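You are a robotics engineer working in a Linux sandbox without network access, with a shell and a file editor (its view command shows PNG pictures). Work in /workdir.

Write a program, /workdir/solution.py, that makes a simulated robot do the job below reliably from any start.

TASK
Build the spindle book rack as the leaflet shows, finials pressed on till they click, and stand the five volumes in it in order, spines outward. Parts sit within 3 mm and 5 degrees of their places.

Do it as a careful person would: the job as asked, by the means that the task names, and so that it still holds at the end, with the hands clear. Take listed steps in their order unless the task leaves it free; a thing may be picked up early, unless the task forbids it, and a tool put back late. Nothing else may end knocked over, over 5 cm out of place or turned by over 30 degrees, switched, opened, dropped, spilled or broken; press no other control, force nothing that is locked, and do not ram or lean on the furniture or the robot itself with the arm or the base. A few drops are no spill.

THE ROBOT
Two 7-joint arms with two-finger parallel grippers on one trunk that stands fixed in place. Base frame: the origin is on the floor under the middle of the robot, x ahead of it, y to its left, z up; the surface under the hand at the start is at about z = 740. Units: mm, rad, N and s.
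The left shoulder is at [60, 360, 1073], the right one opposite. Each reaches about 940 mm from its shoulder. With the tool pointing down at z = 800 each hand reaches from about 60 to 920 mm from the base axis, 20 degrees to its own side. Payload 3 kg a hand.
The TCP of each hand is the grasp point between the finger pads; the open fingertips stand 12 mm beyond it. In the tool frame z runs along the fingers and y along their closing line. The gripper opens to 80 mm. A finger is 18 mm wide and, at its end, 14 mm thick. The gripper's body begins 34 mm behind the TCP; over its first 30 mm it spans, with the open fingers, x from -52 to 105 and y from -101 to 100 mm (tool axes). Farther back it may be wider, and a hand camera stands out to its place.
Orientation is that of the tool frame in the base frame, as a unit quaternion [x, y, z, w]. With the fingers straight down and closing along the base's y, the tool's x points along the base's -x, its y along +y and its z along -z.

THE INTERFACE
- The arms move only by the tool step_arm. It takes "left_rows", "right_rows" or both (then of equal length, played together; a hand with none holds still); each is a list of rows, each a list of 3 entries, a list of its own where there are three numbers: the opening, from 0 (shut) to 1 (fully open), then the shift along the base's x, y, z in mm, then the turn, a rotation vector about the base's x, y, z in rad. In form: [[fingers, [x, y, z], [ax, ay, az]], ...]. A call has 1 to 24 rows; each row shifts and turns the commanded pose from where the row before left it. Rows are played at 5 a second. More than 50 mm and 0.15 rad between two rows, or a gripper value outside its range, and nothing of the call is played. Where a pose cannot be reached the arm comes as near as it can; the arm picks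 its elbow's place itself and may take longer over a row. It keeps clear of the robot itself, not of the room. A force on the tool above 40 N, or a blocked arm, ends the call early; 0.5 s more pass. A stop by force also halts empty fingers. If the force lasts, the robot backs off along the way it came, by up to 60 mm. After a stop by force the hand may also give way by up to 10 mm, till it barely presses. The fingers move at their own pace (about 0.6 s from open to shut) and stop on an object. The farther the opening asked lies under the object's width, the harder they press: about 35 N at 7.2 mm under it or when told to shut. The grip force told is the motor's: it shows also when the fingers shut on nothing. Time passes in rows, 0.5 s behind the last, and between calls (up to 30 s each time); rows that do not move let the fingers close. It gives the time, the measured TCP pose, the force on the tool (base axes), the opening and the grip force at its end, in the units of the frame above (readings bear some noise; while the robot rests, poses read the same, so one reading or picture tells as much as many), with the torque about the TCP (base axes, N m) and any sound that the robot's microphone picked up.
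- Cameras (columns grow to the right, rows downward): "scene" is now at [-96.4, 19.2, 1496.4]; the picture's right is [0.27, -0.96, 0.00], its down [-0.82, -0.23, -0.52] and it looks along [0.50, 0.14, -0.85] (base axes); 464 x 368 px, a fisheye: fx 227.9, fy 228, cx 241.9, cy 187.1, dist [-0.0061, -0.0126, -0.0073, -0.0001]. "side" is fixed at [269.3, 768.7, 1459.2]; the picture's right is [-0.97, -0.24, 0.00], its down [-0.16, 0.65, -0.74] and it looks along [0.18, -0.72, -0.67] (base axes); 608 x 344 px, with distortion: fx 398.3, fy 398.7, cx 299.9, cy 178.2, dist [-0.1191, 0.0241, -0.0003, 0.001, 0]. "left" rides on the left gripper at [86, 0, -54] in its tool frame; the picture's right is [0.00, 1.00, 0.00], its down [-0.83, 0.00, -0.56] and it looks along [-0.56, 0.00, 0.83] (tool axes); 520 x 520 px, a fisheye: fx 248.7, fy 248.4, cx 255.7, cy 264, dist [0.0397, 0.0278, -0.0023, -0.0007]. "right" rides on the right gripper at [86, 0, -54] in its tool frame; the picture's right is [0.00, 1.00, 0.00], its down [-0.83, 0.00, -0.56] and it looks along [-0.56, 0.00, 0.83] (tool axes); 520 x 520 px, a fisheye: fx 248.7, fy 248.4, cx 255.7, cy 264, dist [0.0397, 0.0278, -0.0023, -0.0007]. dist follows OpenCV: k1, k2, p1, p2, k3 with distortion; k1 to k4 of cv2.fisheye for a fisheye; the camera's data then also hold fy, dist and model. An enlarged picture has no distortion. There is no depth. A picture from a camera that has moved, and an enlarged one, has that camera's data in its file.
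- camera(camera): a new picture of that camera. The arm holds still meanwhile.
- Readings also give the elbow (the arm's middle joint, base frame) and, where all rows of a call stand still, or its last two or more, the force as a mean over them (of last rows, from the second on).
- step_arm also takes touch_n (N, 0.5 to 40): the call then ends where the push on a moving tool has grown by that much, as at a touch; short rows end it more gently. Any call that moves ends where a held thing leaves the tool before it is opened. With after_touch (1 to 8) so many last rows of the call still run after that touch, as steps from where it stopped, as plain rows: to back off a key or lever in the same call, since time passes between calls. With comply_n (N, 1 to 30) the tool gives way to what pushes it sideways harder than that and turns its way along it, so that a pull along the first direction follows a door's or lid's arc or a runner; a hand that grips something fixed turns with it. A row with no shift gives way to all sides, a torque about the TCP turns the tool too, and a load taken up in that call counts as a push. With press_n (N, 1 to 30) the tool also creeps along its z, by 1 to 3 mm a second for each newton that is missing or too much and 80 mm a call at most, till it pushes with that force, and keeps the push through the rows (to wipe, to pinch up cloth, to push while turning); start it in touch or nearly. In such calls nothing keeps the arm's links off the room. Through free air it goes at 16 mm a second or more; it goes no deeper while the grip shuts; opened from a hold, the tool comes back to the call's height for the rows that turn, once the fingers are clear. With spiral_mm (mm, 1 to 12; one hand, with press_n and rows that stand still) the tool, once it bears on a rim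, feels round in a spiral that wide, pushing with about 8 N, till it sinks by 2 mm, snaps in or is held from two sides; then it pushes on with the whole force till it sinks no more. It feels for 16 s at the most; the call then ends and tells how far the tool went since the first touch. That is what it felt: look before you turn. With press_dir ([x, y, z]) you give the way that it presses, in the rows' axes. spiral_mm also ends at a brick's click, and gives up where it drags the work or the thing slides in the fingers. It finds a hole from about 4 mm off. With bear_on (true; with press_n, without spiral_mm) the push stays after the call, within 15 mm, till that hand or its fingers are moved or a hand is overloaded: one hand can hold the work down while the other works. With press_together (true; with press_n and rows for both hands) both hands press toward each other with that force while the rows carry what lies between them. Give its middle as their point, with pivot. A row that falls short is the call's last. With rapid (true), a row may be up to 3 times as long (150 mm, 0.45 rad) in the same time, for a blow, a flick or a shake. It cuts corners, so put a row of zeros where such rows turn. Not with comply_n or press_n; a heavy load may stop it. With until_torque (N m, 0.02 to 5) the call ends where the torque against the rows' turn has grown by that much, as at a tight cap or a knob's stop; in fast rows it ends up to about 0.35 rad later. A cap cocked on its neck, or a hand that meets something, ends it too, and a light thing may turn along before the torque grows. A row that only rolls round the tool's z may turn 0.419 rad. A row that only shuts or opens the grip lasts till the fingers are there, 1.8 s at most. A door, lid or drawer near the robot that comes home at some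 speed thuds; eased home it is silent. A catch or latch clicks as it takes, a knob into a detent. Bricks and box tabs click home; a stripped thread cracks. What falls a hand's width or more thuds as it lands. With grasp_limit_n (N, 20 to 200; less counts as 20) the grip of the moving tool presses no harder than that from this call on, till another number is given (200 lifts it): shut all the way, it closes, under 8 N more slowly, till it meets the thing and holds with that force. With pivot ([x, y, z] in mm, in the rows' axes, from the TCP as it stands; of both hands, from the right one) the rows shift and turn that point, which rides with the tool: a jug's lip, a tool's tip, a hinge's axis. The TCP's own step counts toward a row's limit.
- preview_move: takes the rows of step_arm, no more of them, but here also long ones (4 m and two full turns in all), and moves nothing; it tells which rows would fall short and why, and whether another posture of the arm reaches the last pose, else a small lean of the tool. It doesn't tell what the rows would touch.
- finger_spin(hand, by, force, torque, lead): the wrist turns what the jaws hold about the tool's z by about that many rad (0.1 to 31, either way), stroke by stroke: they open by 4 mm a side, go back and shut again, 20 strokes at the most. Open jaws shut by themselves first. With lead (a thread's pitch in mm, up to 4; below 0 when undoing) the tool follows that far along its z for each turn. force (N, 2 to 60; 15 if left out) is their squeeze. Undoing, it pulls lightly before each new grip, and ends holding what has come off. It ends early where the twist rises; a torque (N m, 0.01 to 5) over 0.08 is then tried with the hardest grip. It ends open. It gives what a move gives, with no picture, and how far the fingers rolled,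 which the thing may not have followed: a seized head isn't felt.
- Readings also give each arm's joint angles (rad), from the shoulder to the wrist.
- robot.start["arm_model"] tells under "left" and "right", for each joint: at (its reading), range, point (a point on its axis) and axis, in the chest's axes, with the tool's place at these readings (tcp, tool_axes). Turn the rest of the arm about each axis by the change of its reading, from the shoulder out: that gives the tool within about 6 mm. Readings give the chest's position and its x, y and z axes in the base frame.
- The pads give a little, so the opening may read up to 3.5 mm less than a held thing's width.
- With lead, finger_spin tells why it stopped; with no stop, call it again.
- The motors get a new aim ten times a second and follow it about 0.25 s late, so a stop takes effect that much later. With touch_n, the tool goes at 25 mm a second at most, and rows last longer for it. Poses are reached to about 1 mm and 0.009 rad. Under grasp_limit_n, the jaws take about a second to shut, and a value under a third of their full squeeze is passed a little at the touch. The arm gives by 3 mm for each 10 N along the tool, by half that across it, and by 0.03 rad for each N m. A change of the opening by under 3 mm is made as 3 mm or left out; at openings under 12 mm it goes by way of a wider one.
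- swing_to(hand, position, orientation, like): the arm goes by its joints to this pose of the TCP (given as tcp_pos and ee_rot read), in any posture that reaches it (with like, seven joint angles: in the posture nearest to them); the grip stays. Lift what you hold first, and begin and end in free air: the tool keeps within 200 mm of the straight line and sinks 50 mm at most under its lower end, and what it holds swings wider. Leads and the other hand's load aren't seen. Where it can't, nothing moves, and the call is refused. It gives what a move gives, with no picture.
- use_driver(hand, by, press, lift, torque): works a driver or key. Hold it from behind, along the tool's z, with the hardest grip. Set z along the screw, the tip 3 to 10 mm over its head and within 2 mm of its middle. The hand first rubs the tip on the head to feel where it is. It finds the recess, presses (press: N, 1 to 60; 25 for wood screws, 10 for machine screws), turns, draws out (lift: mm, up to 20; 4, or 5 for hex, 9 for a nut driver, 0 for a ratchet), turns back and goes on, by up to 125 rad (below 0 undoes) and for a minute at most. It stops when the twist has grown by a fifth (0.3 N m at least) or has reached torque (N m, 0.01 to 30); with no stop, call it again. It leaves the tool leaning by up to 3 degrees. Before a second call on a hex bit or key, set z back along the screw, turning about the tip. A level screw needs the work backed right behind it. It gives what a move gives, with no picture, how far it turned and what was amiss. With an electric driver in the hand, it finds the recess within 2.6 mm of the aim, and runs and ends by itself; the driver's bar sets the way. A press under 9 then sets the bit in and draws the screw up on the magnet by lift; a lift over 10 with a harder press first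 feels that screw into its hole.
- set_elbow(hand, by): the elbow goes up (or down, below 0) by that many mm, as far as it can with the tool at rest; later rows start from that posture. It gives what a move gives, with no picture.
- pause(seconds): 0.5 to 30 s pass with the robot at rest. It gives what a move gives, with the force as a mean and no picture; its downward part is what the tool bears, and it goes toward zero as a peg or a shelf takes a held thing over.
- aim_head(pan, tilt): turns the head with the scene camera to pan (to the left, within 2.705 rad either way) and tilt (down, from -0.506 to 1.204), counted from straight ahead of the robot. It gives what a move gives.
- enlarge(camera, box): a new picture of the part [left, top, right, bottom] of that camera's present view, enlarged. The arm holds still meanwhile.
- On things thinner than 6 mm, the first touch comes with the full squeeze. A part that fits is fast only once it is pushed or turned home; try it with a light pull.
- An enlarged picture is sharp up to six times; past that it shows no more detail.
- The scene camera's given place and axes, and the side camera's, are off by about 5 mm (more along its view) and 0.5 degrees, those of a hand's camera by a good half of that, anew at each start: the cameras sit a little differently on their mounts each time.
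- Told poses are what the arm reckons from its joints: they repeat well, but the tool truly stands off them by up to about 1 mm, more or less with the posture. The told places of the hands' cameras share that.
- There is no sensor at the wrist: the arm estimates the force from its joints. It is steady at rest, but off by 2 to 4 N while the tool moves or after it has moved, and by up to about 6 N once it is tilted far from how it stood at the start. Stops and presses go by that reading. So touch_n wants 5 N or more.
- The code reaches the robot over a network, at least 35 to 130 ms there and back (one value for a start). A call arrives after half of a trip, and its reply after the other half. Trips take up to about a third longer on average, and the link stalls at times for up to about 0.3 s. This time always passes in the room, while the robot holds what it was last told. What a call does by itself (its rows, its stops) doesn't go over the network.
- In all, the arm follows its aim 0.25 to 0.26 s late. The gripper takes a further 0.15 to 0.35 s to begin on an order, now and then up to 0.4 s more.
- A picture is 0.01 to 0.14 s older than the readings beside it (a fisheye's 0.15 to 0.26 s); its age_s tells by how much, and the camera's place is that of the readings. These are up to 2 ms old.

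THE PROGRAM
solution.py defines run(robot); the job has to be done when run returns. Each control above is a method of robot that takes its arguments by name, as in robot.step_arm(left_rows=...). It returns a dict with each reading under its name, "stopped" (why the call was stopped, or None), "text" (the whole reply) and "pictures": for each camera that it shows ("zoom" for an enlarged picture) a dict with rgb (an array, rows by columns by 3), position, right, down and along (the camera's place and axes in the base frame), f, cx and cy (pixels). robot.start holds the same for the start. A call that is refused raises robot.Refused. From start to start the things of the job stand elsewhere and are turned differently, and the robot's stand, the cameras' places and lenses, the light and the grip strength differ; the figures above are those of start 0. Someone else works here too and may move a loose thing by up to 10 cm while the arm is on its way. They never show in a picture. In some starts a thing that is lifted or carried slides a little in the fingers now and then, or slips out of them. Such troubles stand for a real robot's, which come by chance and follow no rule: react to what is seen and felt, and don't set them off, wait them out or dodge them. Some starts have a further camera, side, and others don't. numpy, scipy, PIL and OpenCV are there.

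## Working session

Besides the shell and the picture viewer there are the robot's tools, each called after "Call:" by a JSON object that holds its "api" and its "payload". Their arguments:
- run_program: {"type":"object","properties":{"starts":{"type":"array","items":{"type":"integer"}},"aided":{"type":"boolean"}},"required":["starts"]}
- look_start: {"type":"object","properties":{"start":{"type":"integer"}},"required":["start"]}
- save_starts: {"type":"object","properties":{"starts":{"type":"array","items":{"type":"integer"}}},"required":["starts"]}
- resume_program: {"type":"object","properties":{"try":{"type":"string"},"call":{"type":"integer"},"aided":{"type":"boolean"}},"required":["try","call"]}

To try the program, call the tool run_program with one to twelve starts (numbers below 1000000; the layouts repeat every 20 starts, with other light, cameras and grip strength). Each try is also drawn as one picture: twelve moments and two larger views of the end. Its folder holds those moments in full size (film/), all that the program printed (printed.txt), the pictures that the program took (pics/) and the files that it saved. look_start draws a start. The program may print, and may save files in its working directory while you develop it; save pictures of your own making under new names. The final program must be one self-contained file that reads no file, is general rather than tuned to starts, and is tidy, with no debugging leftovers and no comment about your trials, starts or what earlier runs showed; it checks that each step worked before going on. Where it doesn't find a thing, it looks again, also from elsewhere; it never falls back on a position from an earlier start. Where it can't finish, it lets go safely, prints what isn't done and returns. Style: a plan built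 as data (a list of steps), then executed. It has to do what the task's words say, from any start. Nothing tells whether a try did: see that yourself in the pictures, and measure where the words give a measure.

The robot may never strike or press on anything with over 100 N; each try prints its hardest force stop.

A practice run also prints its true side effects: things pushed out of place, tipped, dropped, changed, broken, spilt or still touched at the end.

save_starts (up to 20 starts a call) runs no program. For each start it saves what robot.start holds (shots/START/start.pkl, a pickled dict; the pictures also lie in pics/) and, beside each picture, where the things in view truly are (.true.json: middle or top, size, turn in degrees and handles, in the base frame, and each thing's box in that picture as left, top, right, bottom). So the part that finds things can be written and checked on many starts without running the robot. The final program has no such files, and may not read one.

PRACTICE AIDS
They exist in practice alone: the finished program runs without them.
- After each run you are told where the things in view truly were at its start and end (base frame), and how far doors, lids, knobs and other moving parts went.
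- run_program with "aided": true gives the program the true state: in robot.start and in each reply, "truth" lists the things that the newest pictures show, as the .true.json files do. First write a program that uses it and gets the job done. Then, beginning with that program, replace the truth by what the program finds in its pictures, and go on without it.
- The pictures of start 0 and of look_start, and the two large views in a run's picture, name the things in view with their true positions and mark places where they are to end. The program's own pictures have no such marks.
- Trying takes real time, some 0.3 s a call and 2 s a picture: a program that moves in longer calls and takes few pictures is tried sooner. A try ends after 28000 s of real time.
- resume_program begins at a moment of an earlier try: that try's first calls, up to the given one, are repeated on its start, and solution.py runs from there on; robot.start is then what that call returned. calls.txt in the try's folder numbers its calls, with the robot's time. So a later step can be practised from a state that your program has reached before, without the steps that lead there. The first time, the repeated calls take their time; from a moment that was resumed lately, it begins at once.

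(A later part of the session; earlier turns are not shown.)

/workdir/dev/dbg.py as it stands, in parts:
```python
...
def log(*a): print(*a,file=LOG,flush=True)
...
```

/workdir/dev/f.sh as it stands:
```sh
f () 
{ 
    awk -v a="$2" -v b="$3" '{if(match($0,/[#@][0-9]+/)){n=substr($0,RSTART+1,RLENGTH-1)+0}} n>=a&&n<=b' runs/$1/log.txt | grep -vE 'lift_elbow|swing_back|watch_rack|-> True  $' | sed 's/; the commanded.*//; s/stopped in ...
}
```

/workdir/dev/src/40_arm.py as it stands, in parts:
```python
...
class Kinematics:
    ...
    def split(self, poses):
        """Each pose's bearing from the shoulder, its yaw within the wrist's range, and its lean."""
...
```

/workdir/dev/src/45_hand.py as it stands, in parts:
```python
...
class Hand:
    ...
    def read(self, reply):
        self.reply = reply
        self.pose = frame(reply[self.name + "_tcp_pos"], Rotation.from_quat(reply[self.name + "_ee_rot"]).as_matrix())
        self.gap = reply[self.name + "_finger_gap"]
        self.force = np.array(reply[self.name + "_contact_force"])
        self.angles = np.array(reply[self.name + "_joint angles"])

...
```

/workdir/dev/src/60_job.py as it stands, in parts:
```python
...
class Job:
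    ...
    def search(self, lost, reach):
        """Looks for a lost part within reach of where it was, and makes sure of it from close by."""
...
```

```bash
cd /workdir; cat dev/slips.py; cat dev/dbg.py | head -70; cat dev/t_main.py; cat dev/t_drop.py
```

```text
import glob,re,sys
for f in sorted(sum((glob.glob(f'/workdir/runs/{a}*/log.txt') for a in sys.argv[1:]),[])):
    out=[];part=''
    for l in open(f):
        m=re.search(r'grasp ([a-z ]+)\(',l)
        if m:part=m[1]
        m=re.search(r'load @(\d+) s([\d.]+) d\[(.*?)\] r\[(.*?)\]',l)
        if m:
            v=[float(x) for x in m[3].split(',')];r=[float(x) for x in m[4].split(',')]
            if sum(x*x for x in v)**.5>3.8 or max(map(abs,r))>7: out.append(f'{part}@{m[1]} {v}{r}')
        if 'held thing left' in l: out.append(f'OUT {part} {l.split()[0]} {re.search(r"row \d+",l)[0]}')
    if out:print(f[-20:-8],*out,sep='\n   ')

# ---- dev instrumentation
import pickle,time,traceback,sys
np.set_printoptions(precision=1,suppress=True,linewidth=170)
LOG=open('log.txt','w')
def log(*a): print(*a,file=LOG,flush=True)
def ps(P): return f'({P[0,3]:.1f},{P[1,3]:.1f},{P[2,3]:.1f}|{heading(P):.1f})'
def d6(A,B):
    E=inverse(A)@B;return f'd{where(E).round(1).tolist()} r{np.degrees(rotvec(E[:3,:3])).round(1).tolist()}'
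NC=[0];TRUTH=[None]
class Spy:
    def __init__(s,r): s.r=r;s.start=r.start;s.Refused=r.Refused
    def __getattr__(s,k):
        f=getattr(s.r,k)
        def g(**kw):
            NC[0]+=1;r=f(**kw)
            if r.get('truth'):TRUTH[0]=r['truth']
            for p in (r.get('pictures') or {}).values(): p['call']=NC[0]
            opts={a:b for a,b in kw.items() if not a.endswith('rows') and a not in('box','camera')}
            if r.get('stopped') or 'heard' in r['text'] or 'press_n' in kw: log(f'   #{NC[0]}',k,opts,'STOP',r.get('stopped'),'SOUND',r.get('heard'),r['text'][r['text'].find('heard'):][:40] if 'heard' in r['text'] else '')
            return r
        return g

# ---- dev main
import base64,zlib
def dump_state(job):
    W=job.world
    return dict(call=NC[0],rack=W.rack,leaflet=W.leaflet,things=[(t.part,t.pose,SEATS.index(t.seat) if t.seat else None) for t in W.things],spots=W.spots,
      holders=[(b.poses,b.halves) for b in (W.holders.boxes,W.holders.cores)],hedges=W.holders.edges,backdrop=(W.backdrop.poses,W.backdrop.halves),
      hands=[dict(mount=h.mount,width=h.width,opening=h.opening,held=h.held,load=W.things.index(h.load) if h.load else None) for h in job.hands],
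      extra={k:v for k,v in W.__dict__.items() if k not in('rack','leaflet','things','spots','holders','backdrop','lost')})
def slim(st):
    st={k:v for k,v in st.items() if k not in('text','truth')};st['pictures']={k:{**p,'rgb':np.zeros_like(p['rgb'])} for k,p in st['pictures'].items()};return st
def restore(job,s):
    W=job.world;W.rack=s['rack'];W.leaflet=s['leaflet'];W.spots=s['spots'];W.backdrop=Boxes(*s['backdrop']);W.__dict__.update(s['extra'])
    W.holders=Shape(Boxes(*s['holders'][0]),s['hedges'],cores=Boxes(*s['holders'][1]))
    W.things=[Thing(p,P,None if k is None else SEATS[k]) for p,P,k in s['things']]
    for h,d in zip(job.hands,s['hands']):
        h.width=d.get('width',0);h.mount,h.opening,h.held=d['mount'],d['opening'],d['held'];h.load=None if d['load'] is None else W.things[d['load']]
    NC[0]=s['call']
def short(a):
    if isinstance(a,(Hand,Seat)):return a.name
    if isinstance(a,Thing):return a.part+ps(a.pose)
    if isinstance(a,Way):
        if a.hand is None:return 'NOWAY'
        _,yaw,lean=a.hand.kinematics.split(a.tool);return f'Way[{a.hand.name} c{a.cost:.1f} {where(a.tool).round().tolist()} yaw{yaw:.0f} lean{np.degrees(lean).round().tolist()[:2]} rel{a.release}]'
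    if isinstance(a,np.ndarray) and a.shape==(4,4):return ps(a)
    if isinstance(a,Match):return f'M{ps(a.pose)} s{a.support:.2f}'
    if isinstance(a,(float,np.floating)):return f'{a:.2f}'
    if isinstance(a,(int,str,bool,np.bool_)) or a is None:return str(a)
    if isinstance(a,tuple):return '('+','.join(map(short,a))+')'
    if isinstance(a,list) and a and isinstance(a[0],Match):return ' '.join(short(m)+f't{np.degrees(np.arccos(m.pose[2,2])):.0f}' for m in a[:3])
    return '.'
DEPTH=[0];VS=[];FITS=[];STATES=[]
def trace(owner,name,after=None):
    f=getattr(owner,name) if owner else globals()[name]
    def g(*a,**k):
        log(' '*DEPTH[0]+f'#{NC[0]} {name}',*[short(x) for x in a if short(x)!='.']);DEPTH[0]+=1;t=time.process_time()
        try: r=f(*a,**k)
        except Trouble as e: log(' '*DEPTH[0]+f'!! {e}');raise
        finally: DEPTH[0]-=1
        t=time.process_time()-t
        if r is not None or after: log(' '*DEPTH[0]+f' ->',short(r),after(r,*a) if after else '',f'({t:.0f}s)' if t>3 and not owner else '')
        return r
    setattr(owner,name,g) if owner else globals().__setitem__(name,g)
def instrument():
    _look=Hand.look
    def look(self,points=None):
        v=_look(self,points);VS.append(dict(pic={**v.lens,'rgb':None},pose=v.pose,bp=v.blinds.poses,bh=v.blinds.halves,call=v.call,tool=v.tool,gap=self.gap,hand=self.name,png=cv2.imencode('.jpg',v.lens['rgb'],[1,97])[1].tobytes()));return v
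    Hand.look=look
    _play=Hand.play
    def play(self,poses,**o):
        a0=self.angles;r=_play(self,poses,**o)
        if poses and not r and (distance(self.pose,poses[-1])>4 or angle(self.pose,poses[-1])>2.5) and not o:
            log(f'   #{NC[0]} OFF',self.name,d6(poses[-1],self.pose),'q',[round(float(x),2) for x in self.angles],'plan',[round(float(x),2) for x in self.kinematics.solve(poses[-1])[0][0]],self.reply['text'][:150].replace('\n',' '))
        return r
    Hand.play=play
    def wrapq(n):
        f=getattr(Hand,n)
        def g(self):
            a=self.angles;P=self.pose;f(self);log(f'   #{NC[0]} {n}',self.name,ps(P),'q',a.round(1).tolist()[:3],'->',self.angles.round(1).tolist()[:3],'plan',self.posture().round(1).tolist()[:3],f'{distance(P,self.pose):.1f}')
        setattr(Hand,n,g)
    wrapq('lift_elbow');wrapq('swing_back')
    _vi=View.__init__
    def vi(self,*a):_vi(self,*a);self.call=NC[0]
    View.__init__=vi
    _fit=fit;_best=best
    def fit2(shape,pose,views,spread,screens=Boxes()):
        m=_fit(shape,pose,views,spread,screens);m.rec=(shape,pose,views,screens)
        if sys._getframe(1).f_code.co_name not in('<genexpr>','<listcomp>','measure_load','refit','match_fallen','match_resting'): note(m,sys._getframe(1).f_code.co_name)
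        return m
    def best2(ms):
        m=_best(ms)
        if hasattr(m,'rec'):note(m,sys._getframe(1).f_code.co_name)
        return m
    def note(m,who):
        shape,pose,views,screens=m.rec
        if len(views)<3 or who in('measure_pin','measure_rack','search'): log(' '*DEPTH[0]+f'{who[-7:]} @{views[-1].call} s{m.support:.2f}',d6(pose,m.pose))
        v=views[-1];e=moved(shape.outline(apply(inverse(m.pose),v.eye)),m.pose);e=e[v.covers(e[:,0])&~(v.blinds+screens).hide(e[:,0],v.eye)]
        FITS.append((v.call,who,m.support,v.project(e[:,0]).astype(np.float32),e[:,5].any(1)))
    _mr=match_resting
    def match_resting2(shape,pose,views,screens):
        m=_mr(shape,pose,views,screens);m.rec=(shape,pose,views,screens);note(m,'resting');return m
    globals()['match_resting']=match_resting2
    _mf=match_fallen
    def match_fallen2(shape,pose,views,screens,*a):
        m=_mf(shape,pose,views,screens,*a);m.rec=(shape,pose,views,screens);return m
    globals()['match_fallen']=match_fallen2
    _rf=refit
    def refit2(shape,pose,views,spread,starts,screens=Boxes()):
        m=_rf(shape,pose,views,spread,starts,screens)
        if sys._getframe(1).f_code.co_name!='measure_load':m.rec=(shape,pose,views,screens);note(m,'inspect')
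        return m
    globals()['refit']=refit2
    globals()['fit']=fit2;globals()['best']=best2
    def tdiff(name,shape,P):
        c=(shape.boxes.at(P).corners().max(0)+shape.boxes.at(P).corners().min(0))/2
        ts=[t for t in TRUTH[0] or [] if t['name']==name]
        if not ts:return ''
        t=min(ts,key=lambda t:length(t['centre']-c))
        return f"T{(t['centre']-c).round(1).tolist()} y{wrap(t['yaw']-heading(P),90):.0f} t{t['tilt']}"
    def after(owner,name,g):
        f=getattr(owner,name)
        def h(*a,**k):
            r=f(*a,**k);x=g(*a)
            if x:LOG.seek(LOG.tell()-1);log('',x)
            return r
        setattr(owner,name,h)
    _cc=calibrate_camera
    def cc(hand,rack,bv,fv):
        m0=hand.mount;r=_cc(hand,rack,bv,fv);o=[]
        for v in bv:
            v.set_mount(hand.mount);f=_fit(BASE,r.pose,[v],(2,2,.6,0,0,.8));o.append(f"{(where(f.pose)-where(r.pose)).round(1).tolist()}s{f.support:.2f}")
        log('CAL',hand.name,f's{r.support:.2f}',d6(np.eye(4),hand.mount@inverse(m0)),*o,tdiff('rack base',BASE,r.pose));return r
    globals()['calibrate_camera']=cc
    _ml=Hand.measure_load
    def ml(h,v):
        old=h.held;_ml(h,v);shape=h.load.kind.shape
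        m=_fit(shape,h.load_pose(),[v],(.01,)*6);m.rec=(shape,h.pose@old,[v],Boxes());note(m,'load')
    Hand.measure_load=ml
    after(Hand,'measure_load',lambda h,*a:tdiff(h.load.part,h.load.kind.shape,h.load_pose()))
    after(Job,'measure_rack',lambda j,*a:tdiff('rack base',BASE,j.world.rack))
    after(Job,'inspect',lambda j,h,seat:tdiff(seat.part,KINDS[seat.part].shape,j.world.rack@seat.pose))
    for n in TRACED:
        if hasattr(Job,n):trace(Job,n,(lambda r,job,hand,*a:f'F{hand.force.round(1).tolist()} gap{hand.gap}') if n in('insert','shelve','push_on') else (lambda r,job,th,way,*a:f'gap{way.hand.gap}') if n=='grasp' else None)
        elif n in globals():trace(None,n)
TRACED='press shelve set_down push_on survey draw_rack make_room install relocate grasp bring aim insert inspect watch_rack roomy_pose detour press_home recover search find_fallen look_round check slide push tamp'.split()
def begin(robot):
    instrument();spy=Spy(robot);R=globals().get('RESUME')
    if R:
        R=pickle.loads(zlib.decompress(base64.b64decode(R)));now=spy.start;spy.start=R['start']
    job=Job(spy)
    if R:
        restore(job,R['state'])
        for h in job.hands:h.read(now)
    return job
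def mark(job,name):
    if job.world.rack is not None: STATES.append((name,dump_state(job)))
def finish(job):
    mark(job,'end')
    vs=VS
    pickle.dump(dict(views=vs,fits=FITS,states=STATES,start=slim(job.robot.start)),open('rec.pkl','wb'))
def verdict(job):
    T=job.robot.camera(camera='scene').get('truth') or [];b=[t for t in T if t['name']=='rack base']
    if not b:return
    B=flat(*b[0]['centre'][:2],TABLE,heading(job.world.rack)+wrap(b[0]['yaw']-heading(job.world.rack),180));out=[]
    for s in SEATS:
        c=apply(B@s.pose,KINDS[s.part].shape.boxes.middle())+(B[:3,1]*-.7 if s in VOLUME_SEATS else 0);ts=[t for t in T if t['name']==s.part]
        if ts:
            t=min(ts,key=lambda t:length(t['centre']-c));e=length(t['centre']-c)
            log('FINAL',s.name,(B[:3,:3].T@(t['centre']-c)).round(1).tolist(),t['tilt'])
            if e>2.8 or t['tilt']>2:out.append(f"{s.name}:{(B[:3,:3].T@(t['centre']-c)).round(1).tolist()}t{t['tilt']}")
    import resource
    print('off:',*out[:4],len(out),'clicks',sum(h.clicks for h in job.hands),resource.getrusage(0).ru_maxrss//1024,'MB')
# dev: lets parts go on their way, to see how they land
DROP={}
def dropper(job):
    _play=Hand.play
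    def play(h,poses,**o):
        if h.load and DROP.get('at') is not None and len(poses)>8 and not o and sys._getframe(1).f_code.co_name=='move':
            k=max(3,int(DROP.pop('at')*len(poses)));k0=max(0,k-20)
            if k0:_play(h,poses[:k0])
            rows=h.rows(poses[k0:k+2]);R=rows[h.name+'_rows']
            for r in R[max(0,k-k0-2):]:r[0]=min(1,(h.width+5)/80)
            P=h.load.kind.shape.boxes.at(poses[k-1]@h.held).middle();h.read(h.robot.step_arm(**rows));h.opening=0;h.play([h.pose]);h.robot.pause(seconds=1.5)
            T=h.robot.camera(camera='scene').get('truth') or [];ts=[t for t in T if t['name']==h.load.part]
            t=min(ts,key=lambda t:length(np.subtract(t['centre'],P)[:2])) if ts else None
            log('DROPPED',h.load.part,'row',k,'of',len(poses),'over',P.round(),'' if t is None else f"NEAR {t['centre']} t{t['tilt']} {t['foot_top_z']}");return 'dropped'
        return _play(h,poses,**o)
    Hand.play=play
```

```bash
cd /workdir; for d in runs/03[5-9]_* runs/04[0-9]_* runs/050_*; do [ -f $d/log.txt ] && awk -v d=$(basename $d) '/grasp /{p=$3; if($3=="long"||$3=="short")p=$3"rail"} /held thing left/{w=1; n=$1; pp=p} w&&/search [a-z]/{sub(/^ *#[0-9]+ search /,""); from=$0; w=2} w==2&&/-> M/{print d, n, from, "=>", $2, $3; w=0}' $d/log.txt; done | sed 's/_start/ /; s/\.[0-9]//g' | cut -c1-110
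```

```text
046 200 #136 divider(479,-74,895|-89) 110 => M(478,-95,756|89) s07t0
046 200 #192 divider(478,-157,861|-90) 150 => M(476,-159,745|89) s03t2
046 200 #297 divider(477,-206,771|-90) 110 => M(477,-207,745|89) s09t0
046 208 #239 divider(655,-198,859|-87) 110 => M(654,-199,763|-89) s01t91
046 208 #367 divider(481,-517,784|-150) 110 => M(460,-535,750|79) s08t86
046 208 #434 divider(518,-583,784|30) 190 => M(504,-603,747|-161) s05t94
046 208 #501 divider(496,-532,784|-121) 150 => M(520,-576,746|-158) s04t91
046 216 #847 red volume(762,281,911|-90) 110 => M(762,279,746|-90) s03t0
046 240 #96 long rail(516,-334,893|-7) 110 => M(512,-319,739|-3) s06t3
046 242 #537 finial(572,149,853|-136) 110 => M(538,104,748|-103) s03t88
046 247 #97 long rail(530,-399,806|0) 110 => M(529,-400,740|-0) s05t0
046 247 #653 finial(339,-171,903|80) 110 => M(255,-215,748|-143) s09t94
046 247 #989 red volume(549,392,939|-91) 110 => M(559,393,753|-91) s04t7
049 200 #237 divider(477,-158,866|-90) 110 => M(479,-163,762|-5) s06t90
049 200 #409 divider(496,144,855|-90) 110 => M(493,144,764|90) s00t8
049 211 #257 divider(745,-263,895|-86) 110 => M(747,-264,745|92) s06t1
049 211 #520 long rail(648,-489,880|-14) 110 => M(648,-491,739|168) s01t0
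049 211 #736 finial(635,-146,898|57) 110 => M(634,-174,746|-15) s04t88
049 242 #161 finial(593,106,904|-73) 110 => M(587,59,746|-101) s06t92
049 242 #222 finial(589,83,903|122) 150 => M(572,105,748|127) s06t85
049 242 #1176 purple volume(614,405,940|-86) 110 => M(612,408,746|-86) s01t0
049 247 #159 long rail(529,-399,791|0) 110 => M(529,-400,740|-0) s06t0
049 247 #292 divider(482,-54,894|-90) 110 => M(485,-80,755|89) s02t1
049 247 #690 finial(343,-251,904|91) 150 => M(355,-241,747|-128) s01t93
049 257 #281 divider(582,-160,891|-79) 110 => M(565,-163,751|100) s05t7
049 257 #861 finial(783,-249,884|134) 110 => M(742,-269,750|-137) s00t90
049 259 #933 finial(324,-23,773|119) 110 => M(324,-19,749|-59) s01t96
049 259 #1154 green volume(563,199,840|-90) 110 => M(564,263,746|90) s08t1
050 257 #247 divider(589,-207,859|-79) 110 => M(581,-156,746|100) s06t13
050 258 #681 finial(483,-182,901|94) 110 => M(528,-226,739|0) s07t5
050 259 #1208 short rail(496,135,895|-1) 150 => M(342,86,739|83) s09t2
050 259 #1375 short rail(496,137,865|-1) 110 => M(494,137,840|178) s08t11
050 262 #455 long rail(506,-24,764|-91) 110 => M(506,-25,739|89) s08t1
050 262 #724 finial(497,-228,868|-70) 110 => M(502,-289,747|127) s07t86
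050 262 #885 finial(785,-311,857|18) 110 => M(788,-288,746|-5) s01t91
050 264 #833 finial(289,35,748|-92) 150 => M(290,81,746|-87) s03t87
050 264 #1142 green volume(560,204,771|-88) 110 => M(558,203,747|-88) s05t1
050 266 #275 divider(545,-200,895|-94) 110 => M(545,-203,745|85) s04t3
050 266 #510 long rail(500,-459,767|-15) 110 => M(494,-479,741|-15) s04t10
050 272 #415 long rail(561,-489,765|-14) 110 => M(563,-490,741|-15) s04t2
050 272 #833 blue volume(563,292,846|-87) 110 => M(563,293,746|-87) s07t0
```

```bash
cd /workdir; . dev/f.sh; grep -n "install divider 3" runs/050_start259/log.txt | head -2; awk '/install divider 3/{p=1} p' runs/050_start259/log.txt | grep -vE 'lift_elbow|swing_back|watch_rack|-> True  $|inspect @' | sed 's/; the commanded.*//; s/stopped in row/row/; s/, /,/g' | cut -c1-130 | head -70
```

```text
117:#287 install divider 3
183:#369 install divider 3
#287 install divider 3
 #287 grasp divider(465.9,-193.2,746.0|105.3) Way[right c4.4 [466.0,-193.0,811.0] yaw15 lean[0.0,0.0] rel0.0]
  resting @297 s0.87 d[-0.2,0.3,0.6] r[0.0,0.0,0.2]
  -> None gap11.7 
 #301 bring right divider 3
   load @309 s0.50 d[0.2,-2.2,-0.1] r[-4.4,0.0,0.0] T[0.4,0.7,-0.3] y-0 t0
   re_rack @309 s0.71 d[0.7,-0.7,-0.4] r[0.0,0.0,0.1] T[0.4,1.1,0.4] y-0 t0
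  -> Way[right c3.1 [487.0,15.0,827.0] yaw-1 lean[0.0,-0.0] rel5]  
 #309 aim right divider 3 Way[right c3.1 [487.0,15.0,827.0] yaw-1 lean[0.0,-0.0] rel5]
  load @314 s0.62 d[-0.1,0.2,0.5] r[0.2,-0.0,0.0] T[0.7,0.4,-0.6] y0 t4
  re_rack @314 s0.72 d[-0.5,-0.4,-0.5] r[0.0,0.0,-0.1] T[0.7,0.6,0.5] y-0 t0
  load @317 s0.63 d[-0.0,-0.0,-0.1] r[0.1,0.0,0.0] T[0.2,-0.4,-0.9] y0 t4
  re_rack @317 s0.72 d[-0.3,0.2,-0.5] r[0.0,0.0,0.1] T[0.6,0.3,0.5] y-0 t0
 #317 insert right Way[right c3.1 [487.0,15.0,827.0] yaw-1 lean[0.0,-0.0] rel5]
   #319 step_arm {'touch_n': 14} STOP row 5 (right hand): the force on the tool changed by as much as was asked
   #321 step_arm {'touch_n': 14} STOP row 5 (right hand): the force on the tool changed by as much as was asked
   #324 OFF right d[0.1,-0.7,4.9] r[0.1,0.4,0.0] q [0.59,0.42,0.13,2.19,-0.21,0.49,0.9] plan [0.74,0.41,-0.01,2.2,-0.1,0.48,0.83] 
   #325 step_arm {'touch_n': 14} STOP row 4 (right hand): the force on the tool changed by as much as was asked
  -> False F[-5.5,-0.9,9.8] gap11.7 
   #328 OFF right d[-0.1,-1.9,4.6] r[0.2,0.6,-0.0] q [0.59,0.39,0.13,2.2,-0.21,0.51,0.9] plan [0.74,0.38,-0.01,2.21,-0.11,0.5,0.84
 #328 bring right divider 3
   load @332 s0.50 d[0.1,4.0,0.6] r[1.9,0.0,0.0] T[-0.9,0.2,-0.8] y-0 t8
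   re_rack @332 s0.71 d[0.6,-0.8,-0.5] r[0.0,0.0,0.2] T[1.4,0.9,0.5] y-1 t0
  -> Way[right c3.4 [483.0,15.0,827.0] yaw-1 lean[-0.0,-4.0] rel5]  
 #332 aim right divider 3 Way[right c3.4 [483.0,15.0,827.0] yaw-1 lean[-0.0,-4.0] rel5]
  load @337 s0.63 d[-0.1,0.0,0.6] r[0.2,-0.0,-0.0] T[-0.2,0.3,-1.2] y0 t6
  re_rack @337 s0.72 d[-0.4,0.6,-0.4] r[0.0,0.0,-0.3] T[0.7,0.5,0.4] y-0 t0
  load @340 s0.64 d[-0.1,0.0,-0.0] r[0.1,0.0,-0.0] T[-0.5,0.3,-1.0] y0 t6
  re_rack @340 s0.74 d[-0.1,0.3,-0.4] r[0.0,0.0,-0.1] T[0.3,0.4,0.4] y-0 t0
 #340 insert right Way[right c3.4 [483.0,15.0,827.0] yaw-1 lean[-0.0,-4.0] rel5]
   #343 OFF right d[-1.5,-0.5,5.0] r[-0.2,0.3,-0.1] q [0.57,0.43,0.14,2.17,-0.16,0.52,0.85] plan [0.73,0.41,-0.0,2.18,-0.05,0.52,0
   #344 step_arm {'touch_n': 14} STOP row 4 (right hand): the force on the tool changed by as much as was asked
  -> True F[0.8,-0.2,0.9] gap11.7 
 #346 inspect right divider 3
  re_rack @348 s0.63 d[0.1,-0.1,-0.3] r[0.0,0.0,-0.1] T[0.4,0.5,0.3] y-0 t0
  -> (-1.3,2.3,8.3|-0.2)  
 #348 press divider 3
   re_rack @359 s0.68 d[-0.5,-0.1,0.0] r[0.0,0.0,-0.0] T[0.6,0.1,-0.0] y-0 t0
  #359 inspect left divider 3
   re_rack @361 s0.65 d[-0.1,0.4,0.0] r[0.0,0.0,0.1] T[0.2,-0.1,-0.0] y-0 t0
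   -> (0.2,7.2,8.3|-0.9)  
   #363 step_arm {'touch_n': 12} STOP row 9 (left hand): the force on the tool changed by as much as was asked
  #364 inspect left divider 3
   re_rack @366 s0.63 d[0.0,-0.2,-0.0] r[0.0,0.0,0.1] T[0.5,-0.0,0.0] y-0 t0
   -> (-0.5,6.8,8.3|-1.1)  
  -> (11.69,(-0.5,6.8,8.3|-1.1))  
 !! the divider 3 does not sit right
#366 recover 0
#369 install divider 3
 #369 grasp divider(493.2,16.0,766.3|-91.7) Way[left c5.5 [483.0,16.0,830.0] yaw-2 lean[1.0,-9.0] rel0.0]
  resting @375 s0.80 d[0.3,0.6,-0.1] r[-0.0,0.2,0.9]
  -> None gap11.7 
 #379 bring left divider 3
   load @383 s0.57 d[0.1,0.3,-0.3] r[-0.0,-0.0,0.0] T[0.4,-0.0,0.2] y-0 t2
   re_rack @383 s0.78 d[0.9,0.3,0.1] r[0.0,0.0,-0.1] T[0.2,0.9,-0.1] y-0 t0
  -> Way[left c2.7 [486.0,16.0,829.0] yaw-1 lean[-0.0,-0.0] rel5]  
 #383 aim left divider 3 Way[left c2.7 [486.0,16.0,829.0] yaw-1 lean[-0.0,-0.0] rel5]
  load @388 s0.70 d[-0.1,-0.2,0.6] r[0.1,0.0,0.0] T[0.1,-0.5,-0.5] y-0 t1
  re_rack @388 s0.82 d[-0.8,0.3,-0.6] r[0.0,0.0,-0.2] T[-0.2,0.1,0.6] y-0 t0
  load @391 s0.74 d[-0.0,0.1,-0.1] r[0.1,0.0,-0.0] T[0.6,-0.0,-0.7] y-0 t2
  re_rack @391 s0.82 d[0.4,0.0,-0.3] r[0.0,0.0,0.1] T[-0.2,0.4,0.3] y-0 t0
 #391 insert left Way[left c2.7 [486.0,16.0,829.0] yaw-1 lean[-0.0,-0.0] rel5]
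   #393 step_arm {'touch_n': 14} STOP row 5 (left hand): the force on the tool changed by as much as was asked
   #395 step_arm {'touch_n': 14} STOP row 5 (left hand): the force on the tool changed by as much as was asked
   #397 step_arm {'touch_n': 14} STOP row 5 (left hand): the force on the tool changed by as much as was asked
   #400 OFF left d[-1.1,2.3,5.3] r[0.1,0.6,0.1] q [0.47,0.4,0.2,2.21,-0.13,0.55,0.75] plan [0.68,0.38,0.0,2.22,0.0,0.54,0.67] time
   #401 step_arm {'touch_n': 14} STOP row 4 (left hand): the force on the tool changed by as much as was asked
  -> False F[-0.5,-0.1,-0.3] gap11.7 
 #402 bring left divider 3
   load @406 s0.58 d[0.1,5.0,1.3] r[3.1,0.0,-0.0] T[-0.1,0.4,0.2] y-0 t7
```

```bash
cd /workdir; dev/py dev/r.py 050_start259 309 314 317 332 337 383; cat dev/src/32_fit.py; cat dev/src/30_view.py
```

```text
def edge_steps(view, spots, normals, contrasts, reach, keep=6):
    """The strongest steps in colour across each edge: how far out they lie (pixels) and their weights."""
    half = int(np.clip(reach.max(), 6, 70))
    offsets = np.arange(-half - 2, half + 3)
    line = spots[:, None] + offsets[:, None] * normals[:, None]
    along = normals[:, None, ::-1] * (1, -1)
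    colours = np.mean([view.sample(line + aside * along) for aside in (-2, 0, 2)], 0)
    steps = colours[:, :-2] - colours[:, 2:]
    size = length(steps * (1, 2, 2))
    known = contrasts.any(1)[:, None]
    score = np.where(known, np.maximum(np.einsum("nki,ni->nk", steps, contrasts), 0) + 0.25 * size, 0.6 * size)
    before, peak, after = score[:, :-2], score[:, 1:-1], score[:, 2:]
    places = offsets[2:-2] + np.clip(0.5 * (before - after) / np.minimum(before - 2 * peak + after, -1e-6), -0.5, 0.5)
    weights = peak ** 2 / (peak ** 2 + 0.09 ** 2) * (0.6 + 0.4 * np.minimum(peak / 0.4, 1))
    weights *= (peak >= before) & (peak > after) & (np.abs(places) < reach[:, None])
    order = np.argsort(-weights, 1)[:, :keep]
    return np.take_along_axis(places, order, 1), np.take_along_axis(weights, order, 1)


def gather(staging, guess, spread):
    """For every edge that shows: how the unknowns move it, the steps found near it, and how big a mm is there."""
    sightings = staging(guess * spread)
    nudged = [staging((guess + 0.01 * e) * spread) for e in np.eye(len(spread))]
    found = []
    for k, (view, shape, pose, screens) in enumerate(sightings):
        edges = shape.outline(where(inverse(pose)))
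        local = moved(edges, pose)
        points = apply(view.pose, local[:, 0])
        shown = view.covers(points) & ~screens.hide(points, view.eye)
        shown &= length(np.cross(local[:, 1], unit(local[:, 0]))) > 0.25
        if shown.sum() >= 4:
            edges, local = edges[shown], local[shown]
            spots = pixels(view.lens, local[:, 0])
            normals = unit(pixels(view.lens, local[:, 0] + 0.1 * local[:, 1]) - spots)[:, ::-1] * (1, -1)
            outward = pixels(view.lens, local[:, 0] + 0.1 * local[:, 2]) - spots
            normals *= np.where((normals * outward).sum(1) < 0, -1, 1)[:, None]
            slopes = np.stack([((pixels(view.lens, apply(other[k][2], edges[:, 0])) - spots) * normals).sum(1) * 100
                               for other in nudged], 1)
            found.append((view, spots, normals, edges[:, 5], slopes, view.lens["f"] / length(local[:, 0])))
    return found


def adjust(staging, spread):
    """The unknowns that best lay the staged shapes' edges on the pictures, and the share of the edges that are then
    met. staging(unknowns) lists (view, shape, its pose in the camera's frame, what may hide it);
    spread tells how far each unknown is likely to lie from 0."""
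    guess, support = np.zeros(len(spread)), 0.0
    for width, tries in ((1.0, 700), (0.25, 60)):
        found = gather(staging, guess, spread)
        if not found:
            break
        steps = [edge_steps(view, spots, normals, contrasts, 2.6 * width * length(slopes) + 4)
                 for view, spots, normals, contrasts, slopes, _ in found]
        places, weights = (np.concatenate(part).astype(np.float32) for part in zip(*steps))
        contrasts, slopes, scales = (np.concatenate([f[k] for f in found]) for k in (3, 4, 5))
        fine = np.maximum(0.7, 0.3 * scales)
        trust = min(0.5, 40 * len(found) / len(places))

        def meet(changes, blur):
            misses = places - (changes @ slopes.T).astype(np.float32)[..., None]
            return misses, weights * np.exp(-0.5 * (misses / blur[:, None].astype(np.float32)) ** 2)

        def merit(changes, blur):
            met = meet(changes, blur)[1].max(-1)
            return trust * np.log(met + 0.15).sum(1) - 0.5 * ((guess + changes) ** 2).sum(1)

        changes = np.random.default_rng(0).normal(0, width, (tries, len(spread))) * (np.arange(tries) > 0)[:, None]
        rough = np.hypot(fine, 0.2 * width * length(slopes))
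        changes = changes[np.argsort(-merit(changes, rough))[:8]]
        for share in (1, 1, 0.7, 0.7, 0.45, 0.45, 0.25, 0.25, 0.1, 0.1, 0, 0, 0):
            blur = fine + share * (rough - fine)
            misses, met = meet(changes, blur)
            met = trust * met / (met.sum(-1, keepdims=True) + 0.15) / blur[:, None] ** 2
            system = np.einsum("sn,ni,nj->sij", met.sum(-1), slopes, slopes, optimize=True) + np.eye(len(spread))
            changes += np.linalg.solve(system, ((met * misses).sum(-1) @ slopes - guess - changes)[..., None])[..., 0]
        change = changes[np.argmax(merit(changes, fine))]
        guess = guess + change
        known = contrasts.any(1)
        support = float(meet(change[None], 2 * fine)[1].max(-1)[0, known].sum() / max(known.sum(), 12))
    return guess * spread, support


SEEN, GLIMPSED = 0.55, 0.4  # the support from which on a shape counts as found, and as being where it should be


@dataclass
class Match:
    """A pose for a shape, and the share of its edges that the pictures bear out."""
    pose: np.ndarray
    support: float


def best(matches):
    return max(matches, key=lambda match: match.support, default=Match(np.eye(4), 0.0))


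def ranked(matches):
    return sorted(matches, key=lambda match: -match.support)


def fit(shape, pose, views, spread, screens=Boxes()):
    """Moves a shape onto what the views show. spread holds its doubt: mm along, and degrees about, its own axes."""
    spread = np.r_[spread[:3], np.radians(spread[3:])]
    free = np.eye(6)[spread > 0]
    cameras = [(view, inverse(view.pose) @ pose, view.blinds + screens) for view in views]

    def staging(unknowns):
        change = nudge(unknowns @ free)
        return [(view, shape, seen @ change, hiding) for view, seen, hiding in cameras]

    unknowns, support = adjust(staging, spread[spread > 0])
    return Match(pose @ nudge(unknowns @ free), support)


def refit(shape, pose, views, spread, starts, screens=Boxes()):
    """Fits a shape that is most likely still at this pose, but may have moved: about as far as one of the starts."""
    steady = fit(shape, pose, views, np.minimum(spread, (0.8, 0.8, 0.8, 0.4, 0.4, 0.4)), screens)
    shifted = max((fit(shape, pose @ start, views, spread, screens) for start in starts),
                  key=lambda match: match.support - (distance(match.pose, pose) + angle(match.pose, pose) / 2) / 200)
    return shifted if shifted.support > steady.support + 0.04 else steady


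# ---------------------------------------------------------------- pictures

def camera_pose(picture):
    axes = np.array([picture["right"], picture["down"], picture["along"]]).T
    return frame(picture["position"], Rotation.from_matrix(axes).as_matrix())


def pixels(lens, local):
    """Where points, given in the camera's own frame, show in a picture with this lens."""
    x, y, z = np.moveaxis(local, -1, 0)
    if lens.get("model") == "fisheye":
        radius = np.maximum(np.hypot(x, y), 1e-9)
        theta = np.arctan2(radius, z)
        scale = theta * np.polyval([*lens["dist"][::-1], 1], theta ** 2) / radius
    else:
        scale = 1 / np.maximum(z, 1e-3)
    return np.stack([lens["cx"] + lens["f"] * x * scale, lens["cy"] + lens.get("fy", lens["f"]) * y * scale], -1)


class View:
    """A hand's picture as brightness, redness and yellowness (all logarithmic), with its camera."""

    def __init__(self, picture, tool, mount, blinds):
        self.lens, self.tool, self.blinds = picture, tool, blinds
        self.enlarged = picture.get("model") != "fisheye"
        self.set_mount(mount)
        r, g, b = np.moveaxis(np.log(cv2.GaussianBlur(picture["rgb"].astype(np.float32), (0, 0), 0.7) + 6), -1, 0)
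        self.colours = np.dstack([(r + g + b) / 3, r - g, g - b])

    def set_mount(self, mount):
        self.pose = self.tool @ mount
        self.eye = where(self.pose)

    def project(self, points):
        return pixels(self.lens, apply(inverse(self.pose), points))

    def covers(self, points, border=3):
        local = apply(inverse(self.pose), points)
        height, width = self.colours.shape[:2]
        u, v = np.moveaxis(pixels(self.lens, local), -1, 0)
        inside = (u > border) & (u < width - 1 - border) & (v > border) & (v < height - 1 - border)
        return inside & (local[..., 2] > 0.45 * length(local))

    def shows(self, points, screens=Boxes()):
        return self.covers(points) & ~(self.blinds + screens).hide(points, self.eye)

    def colour(self, points):
        """The colours at a list or a grid of points."""
        return self.sample(self.project(points))

    def sample(self, spots):
        grid = spots.reshape(len(spots), -1, 2).astype(np.float32)
        found = cv2.remap(self.colours, grid, None, cv2.INTER_LINEAR, borderMode=cv2.BORDER_REPLICATE)
        return found.reshape(*spots.shape[:-1], 3)
```

View /workdir/tmp/o.png

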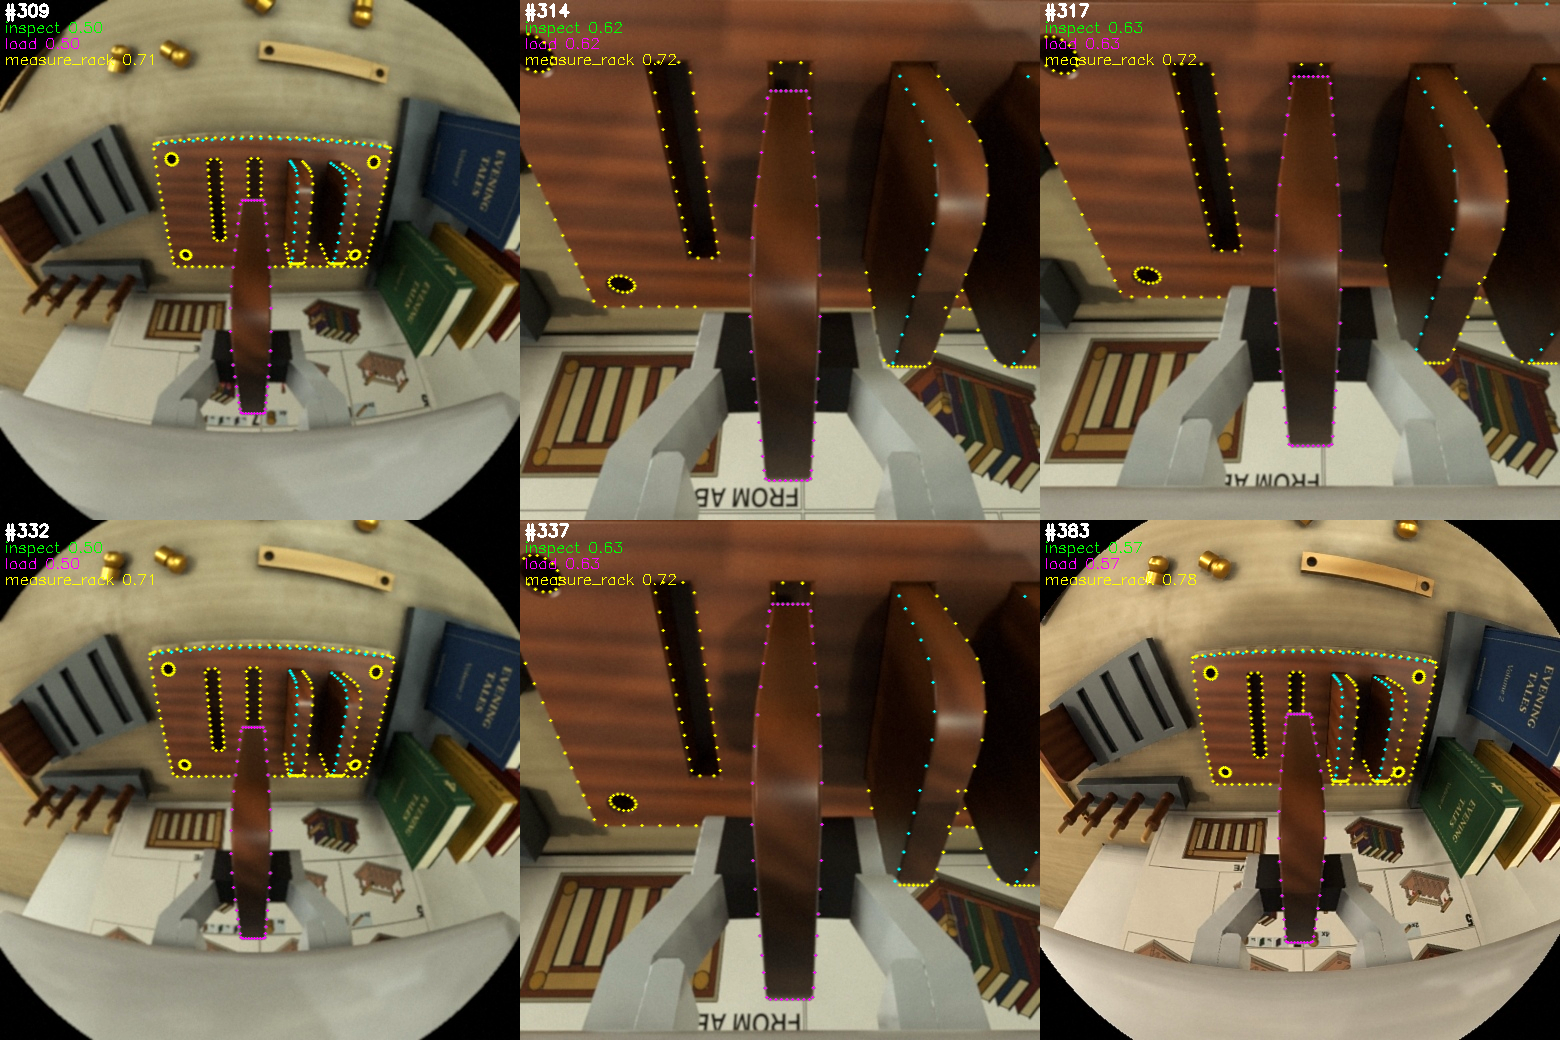

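```bash
cd /workdir; cat > dev/loads.py <<'E'
import glob,re,sys,collections
tot=collections.Counter()
for f in sorted(sum((glob.glob(f'/workdir/runs/{a}*/log.txt') for a in sys.argv[2:]),[])):
    part='';L=open(f).read().split('\n')
    for i,l in enumerate(L):
        m=re.search(r'grasp ([a-z ]+)\(',l)
        if m:part=m[1]
        m=re.search(r'load @(\d+) s([\d.]+) d\[(.*?)\] r\[(.*?)\](.*)',l)
        if m and sys.argv[1] in part:
            tot[part]+=1
            v=[float(x) for x in m[3].split(',')];r=[float(x) for x in m[4].split(',')]
            if sum(x*x for x in v)**.5>2 or max(map(abs,r))>1.5:
                nxt=next((x for x in L[i+1:i+8] if 'load @' in x),'');n=re.search(r's([\d.]+) .*(T\[.*)',nxt)
                print(f.split('/')[-2].replace('_start',' '),m[1],'s'+m[2],v,r,m[5],'| next',n and n[1]+n[2])
print(tot)
E
dev/py dev/loads.py divider 046 049 050 | sed 's/, /,/g' | cut -c1-150
```

```text
046 208 292 s0.94 [2.9,-3.1,0.2] [0.0,-0.2,-1.9]  T[0.9,0.8,0.3] y0 t90 | next None
046 216 137 s0.59 [0.2,-2.2,0.1] [-4.0,-0.1,-0.1]  T[0.3,0.0,0.1] y1 t0 | next 0.66T[0.2,0.8,-1.0] y-0 t4
046 216 232 s0.57 [-0.2,-2.7,0.1] [-4.2,0.1,-0.3]  T[0.2,-0.5,-0.1] y-1 t0 | next 0.70T[0.8,-0.3,-0.7] y0 t4
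046 216 264 s0.56 [0.0,-2.2,-0.5] [-3.9,0.1,-0.0]  T[0.4,0.6,-0.5] y-0 t0 | next 0.68T[0.1,0.3,-1.2] y0 t4
046 240 167 s0.49 [0.3,-2.0,-0.5] [-0.5,-0.1,0.2]  T[1.0,0.5,-0.2] y-0 t0 | next 0.60T[1.7,0.2,0.2] y-1 t1
046 242 133 s0.50 [0.4,-2.1,0.1] [-4.4,-0.3,0.1]  T[-0.6,-0.2,-0.1] y-0 t0 | next 0.59T[0.4,-0.7,-0.6] y0 t4
046 242 166 s0.46 [-0.0,-2.3,-0.5] [-2.3,0.1,0.0]  T[1.6,-0.3,0.0] y-0 t0 | next 0.62T[1.1,-0.1,-0.8] y-0 t2
046 242 244 s0.55 [-0.2,-1.6,-0.3] [-3.4,0.2,-0.2]  T[0.7,0.3,0.2] y0 t0 | next 0.69T[-0.4,0.4,-0.4] y0 t3
046 247 165 s0.54 [0.1,-1.3,-0.1] [-3.5,0.1,0.2]  T[-0.7,0.7,0.1] y-0 t0 | next 0.70T[-0.3,1.4,-0.3] y-0 t3
046 247 198 s0.52 [-0.0,-1.2,0.3] [-2.9,0.1,0.0]  T[0.5,0.2,-0.6] y0 t0 | next 0.64T[-0.4,-0.1,-0.3] y0 t3
049 200 292 s0.58 [-0.0,-0.3,-0.1] [-3.0,0.2,-0.0]  T[-0.3,0.1,-0.2] y-0 t0 | next 0.71T[-0.0,-0.4,-0.2] y-0 t3
049 200 365 s0.56 [0.0,4.8,0.4] [3.0,0.1,0.0]  T[-0.5,0.8,-0.2] y-0 t8 | next 0.68T[-0.1,-0.3,-0.8] y-0 t5
049 200 493 s0.55 [0.2,-1.3,0.3] [-3.1,0.0,0.2]  T[0.4,0.4,-0.7] y-0 t0 | next 0.71T[0.6,0.1,-0.6] y-0 t3
049 208 211 s0.82 [0.2,-2.4,-0.4] [-3.5,-0.2,-0.0]  T[-0.8,-0.7,1.5] y0 t1 | next 0.77T[-1.6,-0.1,2.0] y-0 t3
049 211 228 s0.51 [0.3,9.9,2.0] [7.3,-0.1,-0.0]  T[-3.2,-0.1,-2.3] y0 t1 | next 0.67T[-0.1,0.7,1.5] y-0 t7
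049 211 233 s0.67 [0.1,-8.3,-1.9] [-7.3,-0.2,-0.0]  T[-0.1,0.7,1.5] y-0 t7 | next 0.77T[0.7,0.7,0.9] y-0 t1
049 211 382 s0.77 [-0.6,-0.4,2.2] [0.9,0.3,0.0]  T[1.9,-0.3,-1.6] y-0 t1 | next 0.73T[1.6,0.6,0.4] y0 t1
049 211 385 s0.73 [-0.0,0.4,-2.2] [0.1,0.1,-0.1]  T[1.6,0.6,0.4] y0 t1 | next None
049 247 266 s0.49 [0.0,1.9,-14.0] [0.7,0.2,-0.1]  T[0.4,0.4,1.3] y0 t0 | next 0.59T[0.3,0.0,0.7] y1 t2
049 247 271 s0.59 [0.4,-0.8,-3.4] [-0.4,-0.2,0.2]  T[0.3,0.0,0.7] y1 t2 | next 0.67T[1.1,-0.4,0.8] y-0 t1
049 250 219 s0.54 [-0.1,-1.2,-0.7] [-3.5,0.3,-0.3]  T[-0.2,-0.3,0.0] y0 t0 | next 0.62T[0.5,0.9,-0.1] y0 t3
049 250 317 s0.65 [0.2,-0.7,1.9] [0.2,-0.1,0.0]  T[2.2,0.2,-2.1] y0 t0 | next 0.65T[1.8,0.4,0.2] y-0 t0
049 254 266 s0.52 [-0.1,-1.3,-1.1] [-2.2,0.0,0.3]  T[0.5,-0.5,0.4] y-0 t0 | next 0.68T[0.2,0.1,-0.6] y-0 t2
049 259 218 s0.50 [-0.0,-2.4,0.5] [-4.3,-0.0,0.0]  T[0.6,0.4,-0.8] y-0 t0 | next 0.62T[0.0,0.3,-0.8] y-1 t4
049 259 309 s0.52 [-0.2,-2.7,0.4] [-4.8,0.2,0.1]  T[0.4,-0.2,-0.5] y0 t0 | next 0.64T[0.0,0.3,-0.8] y0 t5
049 259 336 s0.49 [0.2,2.0,0.7] [0.4,-0.0,0.1]  T[0.4,0.5,-0.8] y0 t8 | next 0.64T[-0.9,0.7,-1.7] y0 t8
049 259 381 s0.50 [0.0,-2.3,1.1] [-3.8,0.1,0.0]  T[-0.2,0.1,-0.1] y0 t2 | next 0.61T[-0.8,-0.0,-0.9] y0 t6
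050 246 266 s0.58 [0.1,5.4,0.9] [2.4,0.0,-0.0]  T[-0.6,0.7,0.5] y-0 t6 | next 0.70T[-0.0,0.1,0.1] y-0 t4
050 258 285 s0.73 [-0.0,-0.1,2.4] [2.3,0.0,-0.0]  T[2.2,-0.5,-1.8] y-0 t0 | next 0.69T[1.3,-0.0,0.5] y0 t2
050 258 288 s0.69 [0.1,0.5,-2.1] [-0.5,0.0,-0.0]  T[1.3,-0.0,0.5] y0 t2 | next None
050 259 309 s0.50 [0.2,-2.2,-0.1] [-4.4,0.0,0.0]  T[0.4,0.7,-0.3] y-0 t0 | next 0.62T[0.7,0.4,-0.6] y0 t4
050 259 332 s0.50 [0.1,4.0,0.6] [1.9,0.0,0.0]  T[-0.9,0.2,-0.8] y-0 t8 | next 0.63T[-0.2,0.3,-1.2] y0 t6
050 259 406 s0.58 [0.1,5.0,1.3] [3.1,0.0,-0.0]  T[-0.1,0.4,0.2] y-0 t7 | next 0.72T[-0.6,0.0,-0.8] y-0 t5
050 259 533 s0.56 [0.1,2.3,0.9] [0.5,0.0,-0.0]  T[-1.0,-0.0,-1.3] y-0 t6 | next 0.71T[-1.9,-0.1,-1.1] y-0 t6
050 259 652 s0.57 [0.1,2.3,0.6] [0.4,0.0,-0.0]  T[-0.6,0.6,-0.3] y-0 t5 | next 0.70T[-0.7,0.1,-0.6] y0 t5
050 259 700 s0.59 [0.1,-1.4,0.7] [-2.6,-0.0,0.0]  T[0.2,-0.2,-0.2] y1 t2 | next 0.69T[-0.8,0.4,-1.2] y-0 t4
050 259 776 s0.57 [0.1,2.1,0.6] [0.4,0.0,-0.0]  T[-1.1,0.1,-1.4] y-0 t8 | next 0.70T[-2.4,0.5,-0.6] y-0 t7
050 259 784 s0.73 [-0.1,1.1,-0.7] [3.8,0.0,-0.0]  T[-0.6,-0.1,-0.0] y0 t7 | next 0.76T[-0.7,-0.1,-0.7] y-0 t3
050 259 801 s0.72 [0.2,4.4,0.4] [4.7,0.0,0.0]  T[-0.3,0.4,0.3] y1 t18 | next None
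050 261 265 s0.73 [0.0,-1.2,0.8] [-2.5,-0.0,0.0]  T[-0.4,1.7,-0.4] y0 t0 | next None
050 263 295 s0.69 [-0.1,-0.5,3.3] [2.3,0.0,0.0]  T[3.6,-0.7,-2.5] y-0 t1 | next 0.68T[2.3,-0.3,0.7] y-0 t2
050 263 298 s0.68 [0.1,0.7,-3.2] [-0.3,0.0,-0.0]  T[2.3,-0.3,0.7] y-0 t2 | next None
050 264 368 s0.58 [0.1,-1.5,0.8] [-3.4,0.0,0.0]  T[-0.9,1.0,-0.1] y0 t0 | next 0.69T[-0.4,1.6,-0.9] y0 t3
050 266 359 s0.68 [-0.0,0.2,1.4] [1.9,-0.0,0.0]  T[1.6,-0.1,-1.3] y-1 t1 | next 0.69T[1.4,-0.1,-1.3] y-0 t2
050 272 241 s0.49 [-0.0,-0.7,-16.5] [-0.6,0.0,0.0]  T[-0.1,0.1,0.7] y0 t0 | next 0.59T[-0.2,-0.4,0.7] y-0 t1
Counter({'divider': 517})
```

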